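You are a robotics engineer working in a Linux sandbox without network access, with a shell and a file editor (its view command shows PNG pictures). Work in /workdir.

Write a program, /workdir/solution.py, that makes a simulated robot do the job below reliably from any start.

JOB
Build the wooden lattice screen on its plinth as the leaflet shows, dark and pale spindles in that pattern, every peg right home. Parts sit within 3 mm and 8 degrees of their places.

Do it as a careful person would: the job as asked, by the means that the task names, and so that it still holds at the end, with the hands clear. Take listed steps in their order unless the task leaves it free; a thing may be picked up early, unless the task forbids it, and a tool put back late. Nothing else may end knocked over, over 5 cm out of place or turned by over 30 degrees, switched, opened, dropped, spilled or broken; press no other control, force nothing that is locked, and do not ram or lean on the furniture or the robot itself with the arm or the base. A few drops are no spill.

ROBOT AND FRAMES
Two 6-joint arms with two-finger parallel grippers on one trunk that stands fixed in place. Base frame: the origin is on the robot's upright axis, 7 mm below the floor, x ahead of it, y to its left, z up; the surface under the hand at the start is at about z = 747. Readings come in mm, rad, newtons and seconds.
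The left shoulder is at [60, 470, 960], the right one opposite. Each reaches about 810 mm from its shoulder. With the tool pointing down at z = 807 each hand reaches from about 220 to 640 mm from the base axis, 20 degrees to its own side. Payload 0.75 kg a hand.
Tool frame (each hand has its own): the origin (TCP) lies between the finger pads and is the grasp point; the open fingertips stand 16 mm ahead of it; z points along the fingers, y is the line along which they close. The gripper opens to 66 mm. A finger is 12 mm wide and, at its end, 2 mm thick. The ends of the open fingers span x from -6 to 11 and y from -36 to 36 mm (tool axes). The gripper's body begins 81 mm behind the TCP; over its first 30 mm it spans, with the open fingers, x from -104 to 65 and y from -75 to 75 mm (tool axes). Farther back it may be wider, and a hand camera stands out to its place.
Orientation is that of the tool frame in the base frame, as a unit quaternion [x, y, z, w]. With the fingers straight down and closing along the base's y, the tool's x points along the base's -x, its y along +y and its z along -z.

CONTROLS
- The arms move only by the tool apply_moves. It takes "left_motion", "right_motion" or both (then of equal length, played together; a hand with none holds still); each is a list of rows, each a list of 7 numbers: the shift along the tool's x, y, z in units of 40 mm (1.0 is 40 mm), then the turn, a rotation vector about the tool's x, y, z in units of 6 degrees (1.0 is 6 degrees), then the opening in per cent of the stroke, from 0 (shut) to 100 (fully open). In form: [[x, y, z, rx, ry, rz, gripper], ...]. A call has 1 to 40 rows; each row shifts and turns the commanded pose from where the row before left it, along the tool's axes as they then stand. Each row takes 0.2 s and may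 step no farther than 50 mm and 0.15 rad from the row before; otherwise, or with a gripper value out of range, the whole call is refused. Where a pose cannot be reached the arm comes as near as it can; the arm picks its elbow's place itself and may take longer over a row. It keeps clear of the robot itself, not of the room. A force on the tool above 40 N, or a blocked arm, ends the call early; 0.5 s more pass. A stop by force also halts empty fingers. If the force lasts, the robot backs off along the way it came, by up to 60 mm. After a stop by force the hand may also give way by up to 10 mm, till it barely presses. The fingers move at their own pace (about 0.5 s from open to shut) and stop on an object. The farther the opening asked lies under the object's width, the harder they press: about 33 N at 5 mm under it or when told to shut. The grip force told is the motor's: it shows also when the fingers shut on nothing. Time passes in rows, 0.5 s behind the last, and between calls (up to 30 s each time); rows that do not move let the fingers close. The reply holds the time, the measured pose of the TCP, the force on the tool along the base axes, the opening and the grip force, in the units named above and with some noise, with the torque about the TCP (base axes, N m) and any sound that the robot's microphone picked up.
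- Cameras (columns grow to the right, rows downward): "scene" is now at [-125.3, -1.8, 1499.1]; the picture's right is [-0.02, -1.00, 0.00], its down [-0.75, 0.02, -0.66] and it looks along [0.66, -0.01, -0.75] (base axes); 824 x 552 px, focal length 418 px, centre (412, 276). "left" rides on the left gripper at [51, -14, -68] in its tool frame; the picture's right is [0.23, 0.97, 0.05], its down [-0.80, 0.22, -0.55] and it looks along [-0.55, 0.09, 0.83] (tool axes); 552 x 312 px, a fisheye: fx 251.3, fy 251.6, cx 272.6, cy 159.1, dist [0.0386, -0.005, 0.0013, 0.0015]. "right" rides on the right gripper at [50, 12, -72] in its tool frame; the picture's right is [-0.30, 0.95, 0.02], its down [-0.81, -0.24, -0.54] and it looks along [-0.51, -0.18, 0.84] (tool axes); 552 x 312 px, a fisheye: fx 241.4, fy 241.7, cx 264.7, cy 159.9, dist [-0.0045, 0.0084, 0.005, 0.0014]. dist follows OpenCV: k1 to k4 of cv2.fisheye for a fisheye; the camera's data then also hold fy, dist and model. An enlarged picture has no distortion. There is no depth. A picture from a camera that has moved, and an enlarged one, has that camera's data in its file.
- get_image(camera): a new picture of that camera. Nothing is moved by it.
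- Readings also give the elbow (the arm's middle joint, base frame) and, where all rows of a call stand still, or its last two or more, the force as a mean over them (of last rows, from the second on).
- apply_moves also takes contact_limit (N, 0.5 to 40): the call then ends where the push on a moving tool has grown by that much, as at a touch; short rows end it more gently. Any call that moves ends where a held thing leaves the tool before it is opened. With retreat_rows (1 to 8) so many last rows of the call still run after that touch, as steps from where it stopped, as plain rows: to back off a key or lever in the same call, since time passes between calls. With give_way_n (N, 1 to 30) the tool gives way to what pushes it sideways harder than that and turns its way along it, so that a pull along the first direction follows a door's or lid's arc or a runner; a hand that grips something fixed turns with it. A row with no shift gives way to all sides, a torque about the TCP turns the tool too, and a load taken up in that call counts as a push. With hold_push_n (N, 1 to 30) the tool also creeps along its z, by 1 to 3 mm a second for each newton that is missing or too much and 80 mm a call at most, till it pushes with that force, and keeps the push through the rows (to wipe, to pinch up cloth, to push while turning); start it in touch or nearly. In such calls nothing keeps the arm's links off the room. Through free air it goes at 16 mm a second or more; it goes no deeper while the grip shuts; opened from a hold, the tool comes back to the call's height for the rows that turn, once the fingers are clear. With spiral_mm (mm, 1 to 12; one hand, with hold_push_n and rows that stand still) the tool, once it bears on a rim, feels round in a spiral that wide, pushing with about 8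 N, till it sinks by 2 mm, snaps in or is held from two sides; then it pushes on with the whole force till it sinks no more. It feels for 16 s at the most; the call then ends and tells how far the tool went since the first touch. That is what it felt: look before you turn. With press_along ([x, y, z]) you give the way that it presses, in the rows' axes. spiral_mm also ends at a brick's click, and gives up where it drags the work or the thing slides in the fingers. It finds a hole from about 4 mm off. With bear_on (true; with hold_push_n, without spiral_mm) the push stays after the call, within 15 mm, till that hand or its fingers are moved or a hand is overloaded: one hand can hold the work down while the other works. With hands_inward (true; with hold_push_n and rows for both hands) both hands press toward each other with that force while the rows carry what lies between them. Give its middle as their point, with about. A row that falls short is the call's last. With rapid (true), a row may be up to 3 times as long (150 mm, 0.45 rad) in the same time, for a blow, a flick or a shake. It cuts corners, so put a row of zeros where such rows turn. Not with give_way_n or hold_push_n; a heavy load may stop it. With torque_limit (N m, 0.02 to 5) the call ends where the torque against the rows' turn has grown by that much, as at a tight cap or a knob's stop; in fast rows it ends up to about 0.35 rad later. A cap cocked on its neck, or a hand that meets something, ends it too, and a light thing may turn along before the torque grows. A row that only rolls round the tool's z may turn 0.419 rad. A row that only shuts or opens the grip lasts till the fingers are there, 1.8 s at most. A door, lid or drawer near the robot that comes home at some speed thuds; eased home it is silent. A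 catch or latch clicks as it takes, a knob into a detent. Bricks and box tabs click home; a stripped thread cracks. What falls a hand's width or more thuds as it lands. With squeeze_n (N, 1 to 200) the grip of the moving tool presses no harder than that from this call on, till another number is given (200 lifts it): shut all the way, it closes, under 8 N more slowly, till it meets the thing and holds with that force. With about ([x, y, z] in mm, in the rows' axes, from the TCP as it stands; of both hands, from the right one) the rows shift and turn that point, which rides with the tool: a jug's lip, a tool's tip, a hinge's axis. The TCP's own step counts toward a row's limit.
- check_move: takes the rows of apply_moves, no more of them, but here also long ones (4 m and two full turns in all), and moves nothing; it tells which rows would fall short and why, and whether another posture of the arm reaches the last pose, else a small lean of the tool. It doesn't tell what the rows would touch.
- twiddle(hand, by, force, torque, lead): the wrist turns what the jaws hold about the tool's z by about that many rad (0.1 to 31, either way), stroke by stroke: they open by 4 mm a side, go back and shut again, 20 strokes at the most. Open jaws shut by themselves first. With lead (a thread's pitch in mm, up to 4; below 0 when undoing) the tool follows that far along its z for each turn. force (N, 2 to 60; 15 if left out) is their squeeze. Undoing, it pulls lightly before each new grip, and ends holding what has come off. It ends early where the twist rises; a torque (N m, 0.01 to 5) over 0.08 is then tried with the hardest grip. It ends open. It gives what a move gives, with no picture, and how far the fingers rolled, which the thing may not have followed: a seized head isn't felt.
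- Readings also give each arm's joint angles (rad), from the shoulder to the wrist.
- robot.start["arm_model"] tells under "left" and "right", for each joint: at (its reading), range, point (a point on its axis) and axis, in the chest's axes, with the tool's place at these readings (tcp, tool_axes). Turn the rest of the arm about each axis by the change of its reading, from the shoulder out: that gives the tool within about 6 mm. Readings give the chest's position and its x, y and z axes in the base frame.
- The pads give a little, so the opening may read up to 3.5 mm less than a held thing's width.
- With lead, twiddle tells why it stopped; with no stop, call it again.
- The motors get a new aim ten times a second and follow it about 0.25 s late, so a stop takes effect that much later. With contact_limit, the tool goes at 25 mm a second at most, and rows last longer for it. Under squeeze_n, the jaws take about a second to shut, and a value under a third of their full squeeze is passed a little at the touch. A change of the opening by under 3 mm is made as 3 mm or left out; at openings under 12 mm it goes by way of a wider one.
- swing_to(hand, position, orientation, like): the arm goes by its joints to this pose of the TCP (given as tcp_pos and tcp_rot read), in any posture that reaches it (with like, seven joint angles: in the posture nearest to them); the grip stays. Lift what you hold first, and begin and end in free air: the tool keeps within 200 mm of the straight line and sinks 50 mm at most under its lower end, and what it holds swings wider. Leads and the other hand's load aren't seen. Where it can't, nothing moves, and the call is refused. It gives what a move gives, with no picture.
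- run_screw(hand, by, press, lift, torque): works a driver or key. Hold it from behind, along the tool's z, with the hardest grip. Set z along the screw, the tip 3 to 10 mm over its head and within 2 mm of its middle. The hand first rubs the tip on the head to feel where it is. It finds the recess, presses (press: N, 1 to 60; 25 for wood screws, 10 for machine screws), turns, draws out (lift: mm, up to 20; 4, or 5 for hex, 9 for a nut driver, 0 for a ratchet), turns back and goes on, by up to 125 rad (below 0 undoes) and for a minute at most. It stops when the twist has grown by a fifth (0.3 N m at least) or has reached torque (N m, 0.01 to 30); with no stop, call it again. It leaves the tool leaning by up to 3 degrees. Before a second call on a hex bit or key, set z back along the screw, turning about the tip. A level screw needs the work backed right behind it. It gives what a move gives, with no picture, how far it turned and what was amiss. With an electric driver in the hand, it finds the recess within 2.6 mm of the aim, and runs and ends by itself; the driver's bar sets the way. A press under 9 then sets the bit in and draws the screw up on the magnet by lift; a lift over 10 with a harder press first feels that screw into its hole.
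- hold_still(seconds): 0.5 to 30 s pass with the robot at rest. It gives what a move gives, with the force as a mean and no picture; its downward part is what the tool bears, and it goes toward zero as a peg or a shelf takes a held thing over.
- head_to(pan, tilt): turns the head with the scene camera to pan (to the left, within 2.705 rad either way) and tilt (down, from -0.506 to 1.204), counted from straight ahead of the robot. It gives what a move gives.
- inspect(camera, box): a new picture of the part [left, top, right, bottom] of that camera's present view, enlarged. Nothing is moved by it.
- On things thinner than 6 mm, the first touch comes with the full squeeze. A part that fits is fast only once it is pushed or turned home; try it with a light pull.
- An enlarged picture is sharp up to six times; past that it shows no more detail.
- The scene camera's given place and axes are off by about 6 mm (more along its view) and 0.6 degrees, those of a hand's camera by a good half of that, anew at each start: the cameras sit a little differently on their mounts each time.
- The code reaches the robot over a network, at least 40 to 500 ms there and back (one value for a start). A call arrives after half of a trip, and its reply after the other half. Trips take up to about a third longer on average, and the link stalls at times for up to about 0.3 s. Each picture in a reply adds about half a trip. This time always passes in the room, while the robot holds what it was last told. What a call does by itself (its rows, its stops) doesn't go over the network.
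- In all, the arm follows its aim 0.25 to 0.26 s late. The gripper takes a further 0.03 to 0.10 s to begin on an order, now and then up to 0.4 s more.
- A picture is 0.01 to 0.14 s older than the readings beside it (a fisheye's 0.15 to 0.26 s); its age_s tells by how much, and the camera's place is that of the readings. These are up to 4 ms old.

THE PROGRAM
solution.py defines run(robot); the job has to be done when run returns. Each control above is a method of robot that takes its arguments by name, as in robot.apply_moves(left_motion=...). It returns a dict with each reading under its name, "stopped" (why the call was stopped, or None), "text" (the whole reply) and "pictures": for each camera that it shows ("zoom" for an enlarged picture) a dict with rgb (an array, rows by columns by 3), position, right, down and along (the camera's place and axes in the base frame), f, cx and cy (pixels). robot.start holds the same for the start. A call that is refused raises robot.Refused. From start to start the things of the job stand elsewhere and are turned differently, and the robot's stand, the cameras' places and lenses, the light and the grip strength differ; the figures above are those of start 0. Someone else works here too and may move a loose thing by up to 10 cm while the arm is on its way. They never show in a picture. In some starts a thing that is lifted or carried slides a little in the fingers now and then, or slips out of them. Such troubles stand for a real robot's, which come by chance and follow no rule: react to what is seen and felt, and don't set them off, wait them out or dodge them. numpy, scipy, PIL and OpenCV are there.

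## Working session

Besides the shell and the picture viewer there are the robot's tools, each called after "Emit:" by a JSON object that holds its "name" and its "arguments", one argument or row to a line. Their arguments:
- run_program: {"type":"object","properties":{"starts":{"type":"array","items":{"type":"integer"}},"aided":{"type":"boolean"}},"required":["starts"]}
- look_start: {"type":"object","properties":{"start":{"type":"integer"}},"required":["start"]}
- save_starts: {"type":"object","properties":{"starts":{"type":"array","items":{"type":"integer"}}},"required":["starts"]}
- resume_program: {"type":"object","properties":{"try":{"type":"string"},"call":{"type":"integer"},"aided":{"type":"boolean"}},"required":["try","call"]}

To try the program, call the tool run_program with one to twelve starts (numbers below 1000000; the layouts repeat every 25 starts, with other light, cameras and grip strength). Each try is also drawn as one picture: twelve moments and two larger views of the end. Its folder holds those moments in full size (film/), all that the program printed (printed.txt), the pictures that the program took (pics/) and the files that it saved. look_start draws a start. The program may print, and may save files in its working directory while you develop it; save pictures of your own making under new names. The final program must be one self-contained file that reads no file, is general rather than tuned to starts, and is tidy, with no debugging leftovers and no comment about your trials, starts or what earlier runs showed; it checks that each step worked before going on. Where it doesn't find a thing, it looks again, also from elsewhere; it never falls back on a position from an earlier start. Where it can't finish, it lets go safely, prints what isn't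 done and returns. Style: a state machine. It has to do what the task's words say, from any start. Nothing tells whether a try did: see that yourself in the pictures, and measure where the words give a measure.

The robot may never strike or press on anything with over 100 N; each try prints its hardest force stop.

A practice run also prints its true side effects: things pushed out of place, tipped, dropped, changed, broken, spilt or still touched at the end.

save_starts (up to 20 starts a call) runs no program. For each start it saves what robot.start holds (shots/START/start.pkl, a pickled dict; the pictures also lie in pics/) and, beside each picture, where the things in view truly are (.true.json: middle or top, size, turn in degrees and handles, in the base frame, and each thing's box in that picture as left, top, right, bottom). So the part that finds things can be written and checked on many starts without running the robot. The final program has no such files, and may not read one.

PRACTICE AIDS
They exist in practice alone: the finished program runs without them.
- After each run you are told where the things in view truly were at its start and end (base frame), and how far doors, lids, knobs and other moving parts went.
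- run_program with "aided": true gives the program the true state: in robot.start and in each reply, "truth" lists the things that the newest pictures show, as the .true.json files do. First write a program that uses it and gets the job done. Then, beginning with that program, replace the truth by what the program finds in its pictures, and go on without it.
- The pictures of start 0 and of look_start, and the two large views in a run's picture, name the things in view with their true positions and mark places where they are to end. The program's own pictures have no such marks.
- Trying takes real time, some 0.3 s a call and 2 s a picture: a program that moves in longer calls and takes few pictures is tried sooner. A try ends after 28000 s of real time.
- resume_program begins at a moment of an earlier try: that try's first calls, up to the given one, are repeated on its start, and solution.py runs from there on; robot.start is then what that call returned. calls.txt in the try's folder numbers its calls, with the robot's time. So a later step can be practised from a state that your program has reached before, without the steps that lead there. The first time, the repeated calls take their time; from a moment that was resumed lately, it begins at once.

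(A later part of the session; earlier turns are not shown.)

```bash
cd /workdir && wc -l src/* && ls runs | tail -30
```

```text
   114 src/00_geometry.py
    73 src/10_camera.py
   279 src/20_arm.py
   193 src/30_mat.py
   218 src/40_shapes.py
   200 src/50_fitting.py
    59 src/60_leaflet.py
   370 src/62_finding.py
   316 src/70_planning.py
   256 src/75_bench.py
   570 src/80_builder.py
  2648 total
030_start37
030_start53
030_start58
031_start25
032_start25
033_start26
033_start27
033_start29
033_start50
033_start57
034_start34
034_start35
034_start36
034_start39
034_start40
034_start41
034_start42
034_start44
035_start22
035_start3
035_start46
035_start48
035_start49
035_start54
035_start56
035_start59
035_start60
035_start64
035_start67
035_start70
```

```bash
cd /workdir && cat src/80_builder.py
```

```text
# ---------------------------------------------------------------- the job

ENTRY = {"spindle": 9.0, "bar": 9.0, "stile": 12.0, "rail": 28.0, "crest": 10.0}
# The stages by which a stile takes the tongues of the bars. Each has the stile's turn and then, for the lower
# and the upper tongue, how far the foremost lip of the groove reaches past its end and pushes it aside.
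OUTSIDE, BESIDE, TOUCHING, AROUND = np.array([(0.5, -4, -4.3, -4, -4.3), (0.5, 2.3, -4.3, 2.5, -4.3),
                                              (0.45, 2.3, 0.8, 2.5, 2.6), (0.08, 3.7, 1.1, 4, 3.0)])


def places_of(pattern, bench):
    """The places of the parts on the plinth, in the order of the leaflet. A row begins where it is farthest from the arms."""
    shapes, plinth, steps = bench.shapes, bench.plinth, []
    reaches = np.min([norm(carry(plinth.pose, plinth.shape.holes[:4, :3]) - arm.shoulder) for arm in bench.arms], 0)
    for row, tones in enumerate(pattern):
        if row:
            steps.append(("bar", None, 0, 4 + 60 * row))
        steps += [("spindle", tones[k], COLUMNS[k], 44 + 60 * row) for k in np.argsort(-reaches)]
    steps += [("stile", None, x, 24) for x in POSTS] + [("rail", None, 0, 184), ("crest", None, 0, 202)]
    return [Place(kind, shapes[kind], tone, plinth, frame(about_z(np.pi * (x > 0)), plinth.shape.scale * np.array([x, 0, z])))
            for kind, tone, x, z in steps]


class Builder:
    """The state machine. Each state returns the next one, and a setback leads to recover."""

    def __init__(self, robot):
        self.bench = Bench(robot)
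        self.views, self.pattern = None, None
        self.job, self.arm, self.grip, self.error = None, None, None, np.eye(4)
        self.setbacks, self.searches, self.legs, self.tries = 0, 0, 0, 0
        self.shunned, self.engaged, self.more_push = [], False, 0.0

    def run(self):
        state = self.calibrate
        while state is not None:
            checkpoint(self, state)  # DEV
            try:
                state = state()
            except (Setback, self.bench.robot.Refused) as setback:
                print(f"In state {state.__name__}: {setback}.")
                log("SETBACK", state.__name__, setback)
                self.setbacks += 1
                state = self.recover if self.setbacks < 10 else self.give_up

    # getting ready

    def calibrate(self):
        self.views = self.bench.calibrate()
        return self.read_leaflet

    def read_leaflet(self):
        bench = self.bench
        for radius in (260, 300, 235, 350):
            view = bench.head.look(carry(bench.mat.pose, [300, 0, 0]), radius)
            corners = card_corners(view)
            self.pattern = None if corners is None else read_pattern(view, corners)
            if self.pattern is not None:
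                bench.fixtures.append(card_in_room(view, corners, bench.mat.z))
                return self.survey
        raise Setback("the leaflet cannot be read")

    def survey(self):
        bench = self.bench
        mosaic = bench.mosaic(bench.mat.pose)
        bench.find_plinth(mosaic, self.views)
        bench.find_loose(mosaic, self.views)
        bench.places = places_of(self.pattern, bench)
        self.views = None  # DEV
        return self.choose

    # fetching a part

    @property
    def to_do(self):
        return self.bench.to_do

    def stops_for(self, part, arms):
        """Where a part may wait near some arms: on the mat, or a stile also in a rack's free socket."""
        bench = self.bench
        stops = open_places(part, bench.mat, arms, bench.things, 1 if part.kind == "stile" else 2)
        for rack, k in itertools.product([thing for thing in bench.loose if thing.kind == "rack"], range(8)):
            socket = Place("stile", part.shape, None, rack, frame(about_z(k * np.pi / 4), part.shape.scale * STILE_HOLE))
            if part.kind == "stile" and not overlaps(socket, [thing for thing in bench.loose if thing not in (part, rack)]):
                stops.append(socket)
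        return stops

    def plan(self, parts, places):
        """The cheapest transfer, with the more stops to choose from the harder it is."""
        bench = self.bench
        if parts[0].toppled:
            places = [stop for arm in bench.arms for stop in self.stops_for(parts[0], [arm])]
        job = Transfer(bench.arms, parts, places, bench.things, self.shunned)
        if job.cost > 4.5 and not parts[0].toppled:
            job.add_stops(self.stops_for(parts[0], bench.arms))
        if job.cost > 9 and not parts[0].toppled:
            job.add_stops([stop for arm in bench.arms for stop in self.stops_for(parts[0], [arm])])
        job.stances = job.obstacles = job.onward = None  # DEV
        return job if job.take else None

    def plan_aside(self, thing, spot):
        """A transfer that takes a thing away from a spot."""
        stops = [stop for arm in self.bench.arms for stop in self.stops_for(thing, [arm])]
        return self.plan([thing], [stop for stop in stops if norm(stop.skin - spot).min() > 90])

    def choose(self):
        """Plans how a part gets to the next place. What is in the way is moved aside first."""
        if self.bench.leaning:
            return self.straighten
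        if not self.to_do:
            return self.finish
        place, loose = self.to_do[0], [thing for thing in self.bench.loose if thing.kind != "rack"]
        parts = [thing for thing in loose if str(thing) == str(place)]
        parts.sort(key=lambda part: part.middle @ place.pose[:3, 0])
        alike = len(parts) > 1 and place.kind != "stile" and not any(part.toppled for part in parts)
        choices = [parts] if alike else [[part] for part in parts]
        stray = next((thing for thing in loose if gaps(thing.skin, solids_of([place])).min() < 3), None)
        if stray is None:
            self.job = next(filter(None, (self.plan(choice, [place]) for choice in choices)), None)
        else:
            self.job = self.plan([stray], [place]) if stray in parts else self.plan_aside(stray, place.middle)
        if self.job is None and self.searches:
            pairs = [(norm(thing.skin - part.middle).min(), thing, part) for part in parts for thing in loose if thing is not part]
            jobs = (self.plan_aside(thing, part.middle) for gap, thing, part in sorted(pairs, key=lambda pair: pair[0]) if gap < 80)
            self.job = next(filter(None, jobs), None)
        if self.job is None or self.legs > 12:
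            return self.search
        self.arm, self.legs, self.tries = self.job.take.arm, self.legs + 1, 0
        log("JOB", len(self.bench.built), self.job.take.thing, self.arm.side, "cost %.1f" % self.job.cost, self.job.take.hold.name, "from", self.job.take.thing.middle, "to", self.job.give.thing.middle, "" if self.job.give.thing is place else "VIA", self.job.take.joints, self.job.give.joints)
        return self.approach

    def locate(self, part):
        """Looks whether a part by the hand is still there. Returns its pose."""
        bench = self.bench
        views = [self.arm.look(), bench.head.look(part.middle, part.size / 2 + 25)]
        solids = solids_of([thing for thing in bench.loose + (bench.leaning or bench.built) if thing is not part])
        reckoned = views[0].pose
        self.error = bench.register(views[0]).pose @ inverse(reckoned)
        fit = Fit(part.shape, part.pose, (1.5, 1.5, 1, *[150 / part.size] * 3), views, solids, frame(position=part.middle))
        log("  refit", [(len(s.weights), round(float(s.weights.mean()), 2)) for s in fit.sights], deg6(step_between(part.pose, fit.pose)), "err", carry(self.error, part.middle) - part.middle)
        note_sights(fit.sights)  # DEV
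        if fit.quality < SURE[part.kind] - 0.12:
            bench.forget(part)
            raise Setback(f"the {part} is no longer where it was")
        part.pose = fit.pose
        return fit.pose @ groove_turn(part, views, solids, 0.3) if part.kind == "stile" else fit.pose

    def approach(self):
        """Brings the open hand over the part."""
        bench, arm, take = self.bench, self.arm, self.job.take
        for other in bench.arms:
            if other is not arm:
                bench.park(other)
        bench.travel(arm, take.hover)
        arm.set_grip(take.opening)
        self.shunned.append(take.tool)
        pose = self.locate(take.thing)
        as_planned, take.thing.pose = np.allclose(take.thing.pose, pose), pose
        return self.grasp if as_planned else self.choose

    def grasp(self):
        """Shuts the fingers on the part, and lets go again if it is not as expected between them."""
        arm, take, part = self.arm, self.job.take, self.job.take.thing
        tool = inverse(self.error) @ part.pose @ take.relative
        arm.glide(shifted(tool, 0.55 * take.way_out))
        arm.settle(shifted(tool, 0.5 * take.way_out), PINCH, (1.5, 1.5, 5, 0.03, 0.03, 0.03))
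        arm.glide(tool, 8)
        try:
            miss = arm.settle(tool, PINCH, (1.2, 1.2, 1.2, 0.02, 0.02, 0.02), 3)
            log("  at part", deg6(miss))
            if norm(miss[:3]) > 5:
                raise Setback(f"the fingers do not get round the {part}")
            arm.set_grip(0)
            log("  shut", arm.opening, take.hold.width)
            self.check_grip()
            if part.kind != "spindle" and not take.hold.skewed:
                self.locate(part)
        except Setback:
            self.let_go(take)
            raise
        self.grip = inverse(take.relative)
        self.bench.forget(part)
        return self.lift

    def let_go(self, stance):
        self.arm.set_grip(stance.opening)
        self.grip = None
        self.arm.glide(shifted(self.arm.pose, stance.way_out), 10)

    def lift(self):
        """Lifts the part. One that stands askew is first drawn along its pegs."""
        start, axis = self.arm.pose, self.held.pose[:3, 2]
        if 0.85 < abs(axis[2]) < 0.985:
            self.arm.glide(shifted(start, 10 * axis / axis[2]), 3)
        self.arm.glide(shifted(start, 42 * UP), 10)
        self.check_grip()
        self.shunned.pop()
        return self.redirect if self.job.take.hold.skewed else self.carry

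    @property
    def gripped(self):
        return -6 < self.arm.opening - self.job.take.hold.width < 3

    def check_grip(self):
        if not self.gripped:
            raise Setback(f"the {self.job.take.thing} does not sit in the fingers")

    @property
    def held(self):
        """The part in the fingers, in the arm's reckoning."""
        part = self.job.take.thing
        return Thing(part.kind, part.shape, self.arm.pose @ self.grip, part.tone)

    @property
    def load(self):
        """Points of the part in the fingers, in the tool frame."""
        return np.zeros((0, 3)) if self.grip is None else carry(self.grip, box_points(self.held.shape.boxes, 16))

    def doubt(self, size):
        """How the part may have moved in the fingers."""
        turns = (2, 6, 2) if self.held.kind == "spindle" else (1.2, 2, 1)
        return Doubt(self.arm.pose @ PINCH, size * np.array([2, 0.7, 2, *turns]))

    def carry(self):
        """Brings the part over its place."""
        give, place = self.job.give, self.job.give.thing
        over = self.arm.reach(shifted(give.tool, self.offset(ENTRY[place.kind] + 16, 20)), give.joints)
        if over is None:
            raise Setback("the place is out of reach")
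        self.engaged, self.error = False, np.eye(4)
        self.more_push = 0.8 * any(thing.kind == "stile" for thing in self.bench.built)
        self.bench.travel(self.arm, over, self.load)
        if self.arm.empty:
            raise Setback(f"the {place} has slipped out of the fingers")
        return self.align if place.pegged else self.set_down

    # fitting it

    @property
    def place(self):
        return self.job.give.thing

    @property
    def entry(self):
        return ENTRY[self.place.kind] * self.place.shape.scale

    def offset(self, height, outward=0.0):
        """From the place to a point over it. A stile comes from outside, for the bars' tongues to enter its groove."""
        return height * UP - outward * self.place.pose[:3, 0] * self.place.tongued

    def gauge(self, size):
        """Measures the held part against its place. Returns how far its ends are from theirs, in the base's axes."""
        self.check_grip()
        place = self.job.give.thing
        gauging = self.bench.gauge(self.arm, place, self.held, self.doubt(size), self.error)
        if gauging.quality < 0.4:
            gauging = self.bench.gauge(self.arm, place, self.held, self.doubt(3), self.error)
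        if gauging.quality < 0.35:
            raise Setback(f"the {place.kind} in the fingers cannot be made out")
        self.error, self.grip = gauging.error, inverse(self.arm.pose) @ gauging.pose
        return misfit(place, self.error @ gauging.pose)

    def tool_for(self, pose):
        """The tool pose that puts the held part at a pose."""
        return inverse(self.error) @ pose @ inverse(self.grip)

    @property
    def foot(self):
        """The point of the held part that meets its seat first."""
        ends = carry(self.held.pose, ends_of(self.place.shape))
        return ends[ends[:, 2].argmin()] if self.place.kind in ("spindle", "stile") else ends.mean(0)

    @property
    def inward(self):
        """The way to aim off, since the soft arm lets a peg that meets something slip the other way."""
        return unit((self.arm.links(self.arm.joints)[1] + 0.1 * self.arm.shoulder - 1.1 * self.foot) * [1, 1, 0])

    @property
    def height(self):
        """How far the held part is over its place."""
        return misfit(self.place, self.error @ self.held.pose)[:, 2].mean()

    def bring(self, offset, step=6.0, precision=None, free=True):
        """Moves the held part to an offset from its place, and trims it there to within so many mm."""
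        arm, place = self.arm, self.place
        tool = self.tool_for(shifted(nearest_twin(place, self.held.pose), offset))
        arm.glide(tool, step, free)
        if precision is not None:
            turns = {"spindle": (0.05, 0.05, 0.2), "stile": (0.015, 0.015, 0.06)}.get(place.kind, (0.02, 0.02, 0.008))
            miss = arm.settle(tool, frame(position=local(arm.pose, self.foot)), precision * np.array([1, 1, 2.5, *turns]), 7)
            log("  trimmed", deg6(miss))
        log("  brought", offset, "now", misfit(place, self.error @ self.held.pose).ravel(), "out", unit((self.foot - arm.shoulder)[:2]))

    def align(self):
        """Lines the part up just over its holes."""
        outward = 11 * (self.place.tongued and not self.engaged)
        self.gauge(1)
        tool, balls = self.tool_for(nearest_twin(self.place, self.held.pose)), gripper_balls(round(self.arm.opening))
        room = Obstacles(self.bench.things).clearance(carry_balls(tool, balls[balls[:, 2] < -20]))
        if room < 2 or norm(step_between(tool, self.job.give.tool)[3:]) > 0.25:
            self.lift_clear()
            return self.redirect
        self.bring(self.offset(self.entry + 7, outward))
        self.gauge(0.4)
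        return self.engage if outward else self.insert

    @property
    def side(self):
        """The side from which a stile is turned in."""
        return np.sign(TURN_SHARES[self.job.give.lead_in])

    def lip(self, side):
        """Where a lip of the raised stile's groove passes the two bars, in the stile's frame."""
        return self.place.shape.scale * np.array([(12, -4.65 * side, z) for z in (50, 110)]) - (self.entry + 6) * UP

    def depths(self, tongues):
        """How far the hindmost lip reaches past the end of each tongue."""
        return local(self.place.pose, carry(self.error @ self.held.pose, self.lip(-self.side)))[:, 0] - tongues

    def at_tongues(self, stage, tongues):
        """The tool pose for a stage of turning a stile in."""
        scale, angle = self.place.shape.scale, stage[0] * TURN_SHARES[self.job.give.lead_in]
        depths = stage[1::2] - 4.6 * (stage[0] - abs(angle))
        low, high = np.c_[tongues + depths, (stage[2::2] + self.more_push - 3.9 * scale) * self.side]
        lean = turn(np.cross(UP, np.r_[high - low, 0]) / (60 * scale))
        lip = frame(lean @ about_z(angle), (*low, 50 * scale))
        return self.tool_for(self.place.pose @ lip @ frame(position=-self.lip(self.side)[0]))

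    def pass_through(self, stages, tongues):
        arm = self.arm
        arm.follow([arm.nearest_posture(self.at_tongues(stage, tongues), arm.joints) for stage in stages])
        log("  stage", stages[-1][0], "lip miss", (carry(arm.pose @ self.grip, self.lip(self.side)) - carry(self.at_tongues(stages[-1], tongues) @ self.grip, self.lip(self.side))).dot(self.place.pose[:3, :2] * [1, self.side]).ravel())

    def engage(self):
        """Brings the stile before the tongues, turned so that one lip of its groove comes first."""
        bench = self.bench
        if bench.sway([bench.look_at_lattice(self.place)], 8) is not None:
            raise Setback("the lattice leans")
        self.arm.glide(self.at_tongues(OUTSIDE, bench.tongues(self.place, self.held)))
        self.gauge(0.5)
        return self.turn_in

    def turn_in(self):
        """Lays one lip against the tongues and turns the other round them. If a bar is pushed along, the stile backs off."""
        tongues, lip = self.bench.tongues(self.place, self.held), self.grip @ frame(position=self.lip(self.side).mean(0))
        for start, stage in ((OUTSIDE, BESIDE), (BESIDE, TOUCHING)):
            self.pass_through(np.linspace(start, stage, 5)[1:], tongues)
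            miss = self.arm.settle(self.at_tongues(stage, tongues), lip, (0.7, 0.7, 2.5, 0.012, 0.012, 0.05))
            log("  settled", deg6(miss))
        stages = np.linspace(TOUCHING, AROUND, 10)
        for way in (stages[1:7], stages[7:], stages[-1:], stages[-1:]):
            self.pass_through(way, tongues)
            pushed = self.bench.tongues(self.place, self.held) - tongues
            log("  turned: depths", self.depths(tongues + pushed), "pushed", pushed)
            self.engaged = len(way) < 6 and self.depths(tongues + pushed).min() > 1.6
            if self.engaged:
                self.gauge(0.5)
                return self.insert
            if pushed.max() > 1.3:
                break
        self.pass_through(np.vstack([np.linspace(way[-1], TOUCHING, 10), np.linspace(TOUCHING, BESIDE, 8), OUTSIDE]), tongues)
        tipped = pushed[1] > pushed[0] + 0.7
        self.more_push += -1.5 if tipped else 1.1
        return self.try_again

    def enter(self, mouth):
        """Lowers the part past the height at which pegs meet their holes, and works them in. Returns whether they went."""
        self.bring((mouth - 5) * UP + 0.8 * self.inward, 2.5, free=False)
        for push in (0.2, 0.5):
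            if self.height > mouth - 2.5:
                forces = [push * self.inward + side * np.cross(UP, self.inward) - 2 * UP for side in (0, 0, 0.3, -0.3, 0)]
                self.arm.press(self.foot, forces)
                log("  pressed", misfit(self.place, self.error @ self.held.pose).ravel())
        return self.height < mouth - 2.5

    def insert(self):
        """Lowers the part home. If a peg misses its hole, the part is lifted again."""
        self.bring((self.entry + 3) * UP + 0.5 * self.inward, 3, 0.55)
        entered = self.enter(self.entry)
        if entered and self.place.kind == "rail":
            misses = self.gauge(0.6)
            log("  half", misses.ravel())
            entered = misses[:, 2].max() < self.entry - 1.5 and self.enter(ENTRY["spindle"])
        if entered:
            self.bring(-0.5 * UP, 3, free=False)
        misses = self.gauge(0.6)
        log("  inserted", misses.ravel())
        height, aside = misses[:, 2].max(), norm(misses[:, :2])
        if height < 5.5 and aside.min() < 2.5 + 1.5 * (abs(height) < 3.5) and aside.max() < 6:
            return self.release
        self.arm.glide(shifted(self.arm.pose, (self.entry + 8 - misses[:, 2].min()) * UP), 5)
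        return self.try_again

    def try_again(self):
        self.tries += 1
        log("AGAIN", self.tries)
        if self.tries > 5:
            raise Setback(f"the {self.place} does not go home")
        return self.align

    def measure_grip(self):
        """Measures how the part sits in the fingers, even if it has turned far in them."""
        bench, arm, part = self.bench, self.arm, self.held
        views = [arm.look(), bench.head.look(part.middle, part.size / 2 + 25)]
        reckoned, doubt, fits = views[0].pose, self.doubt(1.5), []
        self.error = bench.register(views[0]).pose @ inverse(reckoned)
        squared = inverse(self.job.take.hold.square) @ self.job.take.hold.tool @ self.grip
        for pivot in np.radians([0, -20, 20, -40, 40, -60, 60]):
            for grip in [self.grip, squared][:1 + self.job.take.hold.skewed]:
                start = self.error @ doubt.about @ frame(about_y(pivot)) @ inverse(PINCH) @ grip
                fits.append(Fit(part.shape, start, doubt.spread, views, about=doubt.about))
            if best_fit(fits).quality > 0.55:
                break
        fit = best_fit(fits)
        log("  held", [round(f.quality, 2) for f in fits], deg6(step_between(part.pose, fit.pose)))
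        note_sights(fit.sights)  # DEV
        if fit.quality > 0.35:
            self.grip = inverse(self.error @ arm.pose) @ fit.pose

    def set_down(self):
        """Sets the part on the mat."""
        self.measure_grip()
        self.bring(5 * UP, precision=1.0)
        self.bring(-1 * UP, 2)
        return self.release

    def release(self):
        self.let_go(self.job.give)
        return self.recover if self.place.roll > 0.3 else self.check

    def check(self):
        """Sees that the part sits in its place, now that the hand is off it."""
        bench, place = self.bench, self.place
        views = [self.arm.look(), bench.head.look(place.middle, place.size / 2 + 25)]
        views[0].pose = self.error @ views[0].pose
        fit = Fit(place.shape, place.pose, (1, 1, 1.5, *[120 / place.size] * 3), views,
                  solids_of(bench.built + bench.loose, -0.2), frame(position=place.middle))
        misses = misfit(place, fit.pose)
        log("  check", [(len(s.weights), round(float(s.weights.mean()), 2)) for s in fit.sights], misses.ravel())
        note_sights(fit.sights)  # DEV
        if fit.quality < SURE[place.kind] - 0.12:
            raise Setback(f"the {place} is not where it was let go")
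        if place.base is not bench.plinth or norm(misses).max() > 3.5:
            bench.loose.append(Thing(place.kind, place.shape, fit.pose, place.tone))
            if place.base is bench.plinth:
                raise Setback(f"the {place} does not sit right")
            return self.choose
        place.filled = True
        self.setbacks, self.searches, self.legs = max(self.setbacks - 2, 0), 0, 0
        return self.choose if self.to_do and self.to_do[0].kind == place.kind == "spindle" else self.review

    def review(self):
        """Looks the screen over before more is put on it."""
        self.bench.park(self.arm)
        before = self.to_do
        self.bench.review()
        if self.to_do != before or self.bench.leaning:
            raise Setback("parts have left their places")
        return self.choose

    # setbacks and ends

    def lift_clear(self):
        """Takes the hand up and away from what it is at, with what it holds."""
        arm = self.arm
        if arm.empty:
            self.grip = None
        if self.grip is None:
            ways = [45 * unit(UP - arm.pose[:3, 2])]
        else:
            ways = [35 * UP, self.offset(5, 20)]
        for way in ways if Obstacles(self.bench.things).clearance(arm_balls(arm, arm.joints, tool_balls(arm, self.load))) < 30 else []:
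            path = arm.line(arm.pose, shifted(arm.pose, way), 6, arm.joints)
            if path is not None:
                arm.follow(path, False)

    def recover(self):
        """Gets the hands out of the way, and takes stock of the screen and of all that lies about."""
        bench, views = self.bench, []
        if not bench.places:
            return self.calibrate
        if self.arm is not None:
            spot = np.r_[self.arm.pose[:2, 3], bench.mat.z + 20]
            self.lift_clear()
            bench.park(self.arm, self.load)
        for arm in bench.arms:
            bench.park(arm)
        mosaic = bench.mosaic(bench.mat.pose)
        bench.follow_plinth(mosaic)
        bench.review()
        if self.arm is not None and self.grip is None:
            views = bench.views_round(self.arm, spot)
        bench.find_loose(mosaic, views)
        return self.choose if self.grip is None else self.redirect

    def redirect(self):
        """Plans anew for the part as it now sits in the fingers: to its place at first, or else to the mat."""
        bench, arm, place = self.bench, self.arm, self.place
        self.measure_grip()
        self.tries += 1
        places = sorted(self.stops_for(self.held, [arm]), key=lambda stop: stop.risk)
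        is_open = gaps(place.skin, solids_of(bench.loose)).min(initial=FAR) > 3 and place not in self.to_do[1:]
        if self.tries < 4 and self.gripped and is_open and not bench.leaning:
            places.insert(0, place)
        elif self.tries > 3:
            self.shunned.append(self.job.give.tool)
        hold, obstacles = Hold(inverse(self.grip), self.job.take.hold.width), Obstacles(bench.things)
        for place in places:
            give = best_stance(arm, place, hold, obstacles)
            if give is not None:
                self.job.give = give
                log("REDIRECT", place.middle, give.cost)
                return self.carry
        return self.put_back

    def put_back(self):
        """Takes the part back to where it came from."""
        arm, take = self.arm, self.job.take
        self.bench.travel(arm, arm.nearest_posture(shifted(take.tool, 42 * UP), take.joints), self.load)
        arm.glide(take.tool, 4, False)
        self.let_go(take)
        return self.recover

    def straighten(self):
        """Takes a leaning lattice by its last part, and sets it upright."""
        bench, place = self.bench, self.bench.built[-1]
        job = Transfer(bench.arms, bench.leaning[-1:], [place], [thing for thing in bench.things if thing is not place], self.shunned)
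        if job.take is None:
            return self.give_up
        self.job, self.arm = job, job.take.arm
        job.stances = job.obstacles = job.onward = None  # DEV
        log("STRAIGHTEN", job.cost, job.take.hold.name, self.arm.side)
        self.approach()
        self.grasp()
        self.bring(2 * UP, 3, free=False)
        self.bring(-0.5 * UP, 2, free=False)
        bench.leaning = []
        self.release()
        return self.review

    def search(self):
        """Looks again for a part that is missing or cannot be got at, each time from other places."""
        bench = self.bench
        log("SEARCH", self.searches, self.to_do[0])
        if self.searches == len(SEARCH_SPOTS):
            return self.give_up
        spot, self.searches = SEARCH_SPOTS[self.searches], self.searches + 1
        views = [view for arm in bench.arms for view in bench.views_round(arm, bench.on_side(arm, spot))]
        bench.find_loose(bench.mosaic(bench.mat.pose), views)
        return self.choose

    def finish(self):
        for arm in self.bench.arms:
            self.bench.park(arm)
        print("The lattice screen is built.")

    def give_up(self):
        """Lets go safely, and tells what is not done."""
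        try:
            if self.grip is not None:
                self.lift_clear()
                self.put_back()
            for arm in self.bench.arms if self.bench.fixtures else []:
                self.bench.park(arm)
        except (Setback, self.bench.robot.Refused) as setback:
            print(f"While letting go: {setback}.")
        print("The screen is not finished. Not in place:", ", ".join(map(str, self.to_do)) or "any part")


def run(robot):
    Builder(robot).run()
```

```bash
cd /workdir; cat src/75_bench.py; cat tools/f.sh
```

```text
# ---------------------------------------------------------------- the bench

KIT = {"rack": 2, "stile": 2, "rail": 1, "crest": 1, "bar": 2, "spindle": 12}
SEARCH_SPOTS = np.array([(-70, 320, 20), (-60, 110, 20), (-150, 330, 20), (40, 280, 20), (-170, 100, 20), (60, 90, 20)], float)
EYES = np.array([(-200, 50, 330), (0, 160, 325), (120, 0, 325), (-100, -150, 320)], float)
CALIBRATION_POSES = [((-60, 80, 120), 10, 0, 50), ((-170, 60, 100), 5, 0, -40), ((-60, 30, 110), 25, 0, 140),
                     ((-160, 20, 150), 30, 30, 20), ((-130, 80, 110), -15, -40, -40)]


class Bench:
    """What is known of the things on the table, and the ways to look at them and move among them."""

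    def __init__(self, robot):
        self.robot = robot
        self.arms = [Arm(robot, "left"), Arm(robot, "right")]
        self.head = Head(robot, self.arms)
        self.mat, self.shapes, self.plinth = None, make_shapes(0.96), None
        self.fixtures, self.loose, self.places, self.leaning = [], [], [], []

    @property
    def built(self):
        return [self.plinth] + [place for place in self.places if place.filled] if self.plinth else []

    @property
    def to_do(self):
        return [place for place in self.places if not place.filled]

    @property
    def things(self):
        return self.fixtures + self.loose + self.built + self.leaning

    def forget(self, part):
        self.loose = [thing for thing in self.loose if thing is not part]

    # moving

    def travel(self, arm, goal, load=np.zeros((0, 3))):
        """Swings an arm to a posture, clear of the things; load holds points of what it carries, in the tool frame."""
        for _ in range(3):
            for q in route(arm, goal, Obstacles(self.things), tool_balls(arm, load)):
                arm.swing(q, 0.5 if len(load) else 1.6)
                if arm.stopped:
                    break
            if not arm.stopped or (len(load) and arm.empty):
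                return
        raise Setback("the arm is stopped on its way")

    def park(self, arm, load=np.zeros((0, 3))):
        if np.abs(arm.joints - arm.rest).max() > 0.1:
            self.travel(arm, arm.rest, load)

    # looking

    def mosaic(self, pose):
        return [self.head.look(carry(pose, [u, v, 0]), 140) for v in (375, 125, -125, -375) for u in (-200, 70)]

    def views_round(self, arm, point, registered=True):
        """Hand views of a point from high up on four sides."""
        views = []
        if arm.opening < STROKE - 4:
            arm.set_grip(STROKE)
        for eye in point + EYES * [1, -arm.sign, 1]:
            back = 10 * unit((arm.shoulder + [200, 0, 0] - eye) * [1, 1, 0])
            for q in next(filter(None, (arm.vantages(eye + k * back, point) for k in range(40))), [])[:1]:
                self.travel(arm, q)
                views.append(arm.look())
        self.park(arm)
        return [self.register(view) for view in views] if registered else views

    def on_side(self, arm, spot):
        """A spot of the mat's left half, or for the right arm its mirror image."""
        return carry(self.mat.pose, np.multiply(spot, [1, -arm.sign, 1]))

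    def lay_out(self, z, mosaic):
        """Maps the mat at a height. The table, the robot's deck and all that lies off the mat become obstacles."""
        for view in (self.head.whole, *mosaic):
            view.pose = self.head.true_camera(view.read_pose)
        pose = find_mat(self.head.whole, z)
        if pose is None:
            raise Setback("the mat is not in sight")
        self.mat = Mat(pose, mosaic)
        self.fixtures = [slab(pose, (0, 0, -55), (900, 1200, 50)), slab(frame(), (-20, 0, 740), (200, 600, 95)),
                         slab(pose, (0, -700, 0), (400, 200, 60)), slab(pose, (0, 700, 0), (400, 200, 60))]

    def calibrate(self):
        """Measures the errors of the cameras and the joints against the mat. Returns hand views of the racks."""
        for arm in self.arms:
            arm.swing(arm.leaning(np.r_[arm.pose[:2, 3], 1110], 10))
            arm.swing(arm.rest)
        pose = find_mat(self.head.overview(), 750.0)
        if pose is None:
            raise Setback("the mat is not in sight")
        mosaic = self.mosaic(pose)
        self.lay_out(750.0, mosaic)
        self.loose = [slab(pose, (0, 0, 0), (400, 600, 220))]
        views = [view for arm in self.arms for view in self.views_round(arm, self.on_side(arm, SEARCH_SPOTS[0]), False)]
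        self.adjust(mosaic, views, (45, 6, 3), 30)
        stiles = find_standing_stiles(self.shapes["stile"], self.mat, mosaic + views, [])
        self.loose = [slab(pose, (0, 0, 0), (400, 600, 50)), slab(pose, (300, 0, 0), (170, 250, 260)), *stiles]
        low_views = []
        for arm in self.arms:
            for place, *angles in CALIBRATION_POSES:
                q = arm.leaning(self.on_side(arm, place), *angles)
                if Obstacles(self.things).clearance(arm_balls(arm, q, gripper_balls(STROKE))) > 15:
                    self.travel(arm, q)
                    low_views.append(arm.look())
            self.park(arm)
        self.adjust(mosaic, views + low_views, (25, 4), 12)
        self.adjust(mosaic, views + low_views, (6, 3), 4)
        for view in views:
            self.register(view)
        self.loose = []
        return views

    def adjust(self, mosaic, views, searches, doubt):
        """One round of calibration on hand views whose poses are in doubt by so many mm."""
        matches = [(view, self.mat.locate(view, searches, doubt)) for view in views]
        sightings = [(view, *match) for view, match in matches if match is not None]
        log("located", len(sightings), "of", len(views))
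        if any(sum(view.owner is arm for view, *_ in sightings) < 2 for arm in self.arms):
            raise Setback("a hand's camera does not make out the mat")
        self.lay_out(calibrate(self.head, self.arms, self.mat, sightings), mosaic)
        for view in views:
            view.pose = view.owner.true_camera(view.read_pose)
        log("z", self.mat.z, *[np.degrees(arm.offsets) for arm in self.arms])

    def register(self, view):
        """Corrects the pose of a hand view by the felt that it shows."""
        if self.mat.locate(view, (5, 3), 1.5) is None:
            self.mat.locate(view, (12, 4, 3), 5)
        return view

    def find_plinth(self, mosaic, views):
        """Finds the plinth, and by its size that of the kit. Its x is to point to the robot's right."""
        shape = self.shapes["plinth"]
        for found in find_lying("plinth", shape, Plan(self.mat, mosaic), mosaic, []):
            level = frame(about_z(heading(found.pose[:3, 0])), (*found.pose[:2, 3], self.mat.z))
            fit = Fit(shape, level, (2, 2, 1, 0, 0, 0.3, 0.03), mosaic + views)
            self.shapes = make_shapes(shape.scale * fit.growth)
            self.plinth = Thing("plinth", self.shapes["plinth"], fit.pose @ HALF_TURNS[int(fit.pose[1, 0] > 0)])
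            log("plinth", fit.quality, self.plinth.shape.scale, self.plinth.pose[:3, 3], self.mat.z)
            return
        raise Setback("the plinth is not in sight")

    def follow_plinth(self, mosaic):
        """Notes where the plinth now is, with all that it bears."""
        plinth = self.plinth
        fit = Fit(plinth.shape, plinth.pose, (2, 2, 0, 0, 0, 1), mosaic, solids_of(self.built[1:] + self.loose))
        log("  plinth again", fit.quality, deg6(step_between(plinth.pose, fit.pose)))
        found = None
        if fit.quality < SURE["plinth"]:
            found = next(find_lying("plinth", plinth.shape, Plan(self.mat, mosaic), mosaic, []), None)
        if found is None and fit.quality < 0.4:
            raise Setback("the plinth is not in sight")
        pose = (found or fit).pose
        plinth.pose = shifted(pose @ HALF_TURNS[int(pose[1, 0] > 0)], (plinth.pose - pose)[2, 3] * UP)

    def review(self):
        """Empties the places whose parts are gone, from the top down to the first layer that still bears one.

        If the lattice has tipped over on its pegs, leaning holds its parts as they now stand.
        """
        top = max(thing.middle[2] for thing in self.built)
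        middles = carry(self.plinth.pose, [(x, 0, 0.6 * (top - self.mat.z)) for x in (-70, 70)])
        views, bearing = [self.head.look(middle, 125) for middle in middles], -np.inf
        sway = self.sway(views)
        slack, moved = (1, frame()) if sway is None else (3, sway)
        parts = {place: Thing(place.kind, place.shape, moved @ place.pose, place.tone) for place in self.built[1:]}
        for place in self.built[:0:-1]:
            if place.pose[2, 3] > bearing - 5 or (place.kind == "stile" and not self.places[-2].filled):
                part, others = parts[place], [parts.get(thing, thing) for thing in self.built + self.loose if thing is not place]
                fit = Fit(part.shape, part.pose, slack * np.array([1, 1, 0.5, *[60 / part.size] * 3]), views,
                          solids_of(others, -0.2), frame(position=part.middle))
                log("    review", place, round(fit.quality, 2), round(fit.share, 2), misfit(place, fit.pose).ravel())
                seated = sway is not None or norm(misfit(place, fit.pose)).max() < 3
                part.pose, place.filled = fit.pose, (seated and fit.quality > 0.48) or fit.share < 0.2
                if place.filled and place.kind != "stile":
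                    bearing = place.pose[2, 3]
        self.leaning = [] if sway is None else [parts[place] for place in self.built[1:]]

    def sway(self, views, limit=5):
        """The move by which the top bar has tipped off its place, if it is over a limit."""
        hinge = self.plinth.pose @ frame(position=24 * self.plinth.shape.scale * UP)
        for bar in [place for place in self.built if place.kind == "bar"][-1:]:
            starts = [hinge @ frame(about_x(lean)) @ inverse(hinge) @ bar.pose for lean in (0, -0.17, 0.17, -0.34, 0.34)]
            fit = best_fit([Fit(bar.shape, start, (3, 3, 2.5, 4, 1, 1.5), views, about=hinge) for start in starts])
            log("    sway", round(fit.quality, 2), misfit(bar, fit.pose).ravel())
            if fit.quality > 0.44 and norm(misfit(bar, fit.pose).mean(0)) > limit:
                return fit.pose @ inverse(bar.pose)
        return None

    def missing(self, kind):
        return max(KIT[kind] - sum(thing.kind == kind for thing in self.loose + self.built), 0)

    def find_askew(self, place):
        """Looks for a part that sticks askew in an open place."""
        extents = np.ptp(place.shape.skin, axis=0)
        turns = np.minimum(400 / np.maximum(np.roll(extents, 1), np.roll(extents, 2)), 8)
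        foot = frame(place.pose[:3, :3], (*place.pose[:2, 3], place.skin[:, 2].min() + 6))
        doubt, solids = Doubt(foot, (1.5, 1.5, place.size / 50 + 1, *turns)), solids_of(self.built + self.loose, -0.2)
        view = self.head.look(place.middle, place.size / 2 + 30)
        fit = best_fit(Fit(place.shape, doubt(np.array([0, 0, 1, *tilt, 0])) @ place.pose, doubt.spread, [view], solids, foot)
                       for tilt in itertools.product((-2, 0, 2), repeat=2))
        log("  askew", place, round(fit.quality, 2), round(fit.share, 2), misfit(place, fit.pose).ravel())
        part = Thing(place.kind, place.shape, fit.pose, place.tone)
        if fit.quality > 0.58 and fit.share > 0.4 and not overlaps(part, self.loose):
            self.loose.append(part)

    def find_loose(self, mosaic, close_views):
        """Forgets the loose things that are no longer where they were, and looks for those that are missing."""
        views, plan = mosaic + close_views, Plan(self.mat, mosaic)
        for thing in list(self.loose):
            self.loose.remove(thing)
            fit = Fit(thing.shape, thing.pose, (1, 1, 1, 1, 1, 0.5), views, solids_of(self.loose + self.built))
            log("  again", thing.kind, thing.tone, round(fit.quality, 2), round(fit.share, 2))
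            if fit.quality > SURE[thing.kind] - 0.1 or fit.share < 0.3:
                self.loose.append(thing)
        for place in self.to_do:
            if abs(place.seat - self.to_do[0].seat)[2, 3] < 1 and self.missing(place.kind):
                self.find_askew(place)
        for kind in (*KIT, "lying stile"):
            shape, known = self.shapes[kind.split()[-1]], self.loose + self.built
            if kind == "spindle":
                finds = find_spindles(shape, self.mat, views, known) if close_views else []
            elif kind == "stile":
                finds = find_standing_stiles(shape, self.mat, views, known)
            else:
                finds = find_lying(kind.split()[-1], shape, plan, views, known)
            self.loose += itertools.islice(finds, self.missing(kind.split()[-1]))
        log("missing", {kind: self.missing(kind) for kind in KIT if self.missing(kind)})

    def gauge(self, arm, place, part, doubt, error):
        """Measures a part by a hand against its place, and notes where the base of that place now is."""
        borne = self.built[1:] if place.base is self.plinth else []
        seat = [place.base] + (borne[-9:] if place.kind != "stile" else [])
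        others = [thing for thing in borne if thing not in seat]
        scene = self.head.look(place.middle, max(place.size / 2 + 25, 75))
        gauging = Gauging(scene, arm.look(), seat, others, frame(position=place.pose[:3, 3]), part, doubt, error)
        if gauging.seat_changed:
            raise Setback("the work is not as it was")
        place.base.pose = gauging.shift @ place.base.pose
        return gauging

    def look_at_lattice(self, place):
        """A view of the lattice and of a stile's place beside it."""
        return self.head.look(carry(place.pose, [110, 0, 80]), 120)

    def tongues(self, place, stile):
        """Where the two bars, which have some play, end along the x of a stile's place."""
        view, ends = self.look_at_lattice(place), []
        for bar in (thing for thing in self.built if thing.kind == "bar"):
            solids = solids_of([thing for thing in (*self.built, stile) if thing is not bar], -0.2)
            fit = Fit(bar.shape, bar.pose, (3, 2.5, 0.3, 1, 0.1, 1), [view], solids, frame(bar.pose[:3, :3], bar.middle))
            ends.append(local(place.pose, carry(fit.pose, ends_of(bar.shape)))[:, 0].min())
            log("  tongue", min(local(place.pose, carry(fit.pose, ends_of(bar.shape))), key=lambda e: e[0]))
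        return np.array(ends)
awk -F'[][ ]' -v a=$2 -v b=$3 '$2>=a && $2<=b' /workdir/runs/$1/out.txt | grep -v "trim \|  review \|route\| again \|\] stile 0\|STOPPED" | sed 's/np.float64//g; s/  */ /g' | cut -c1-${4:-190}
```

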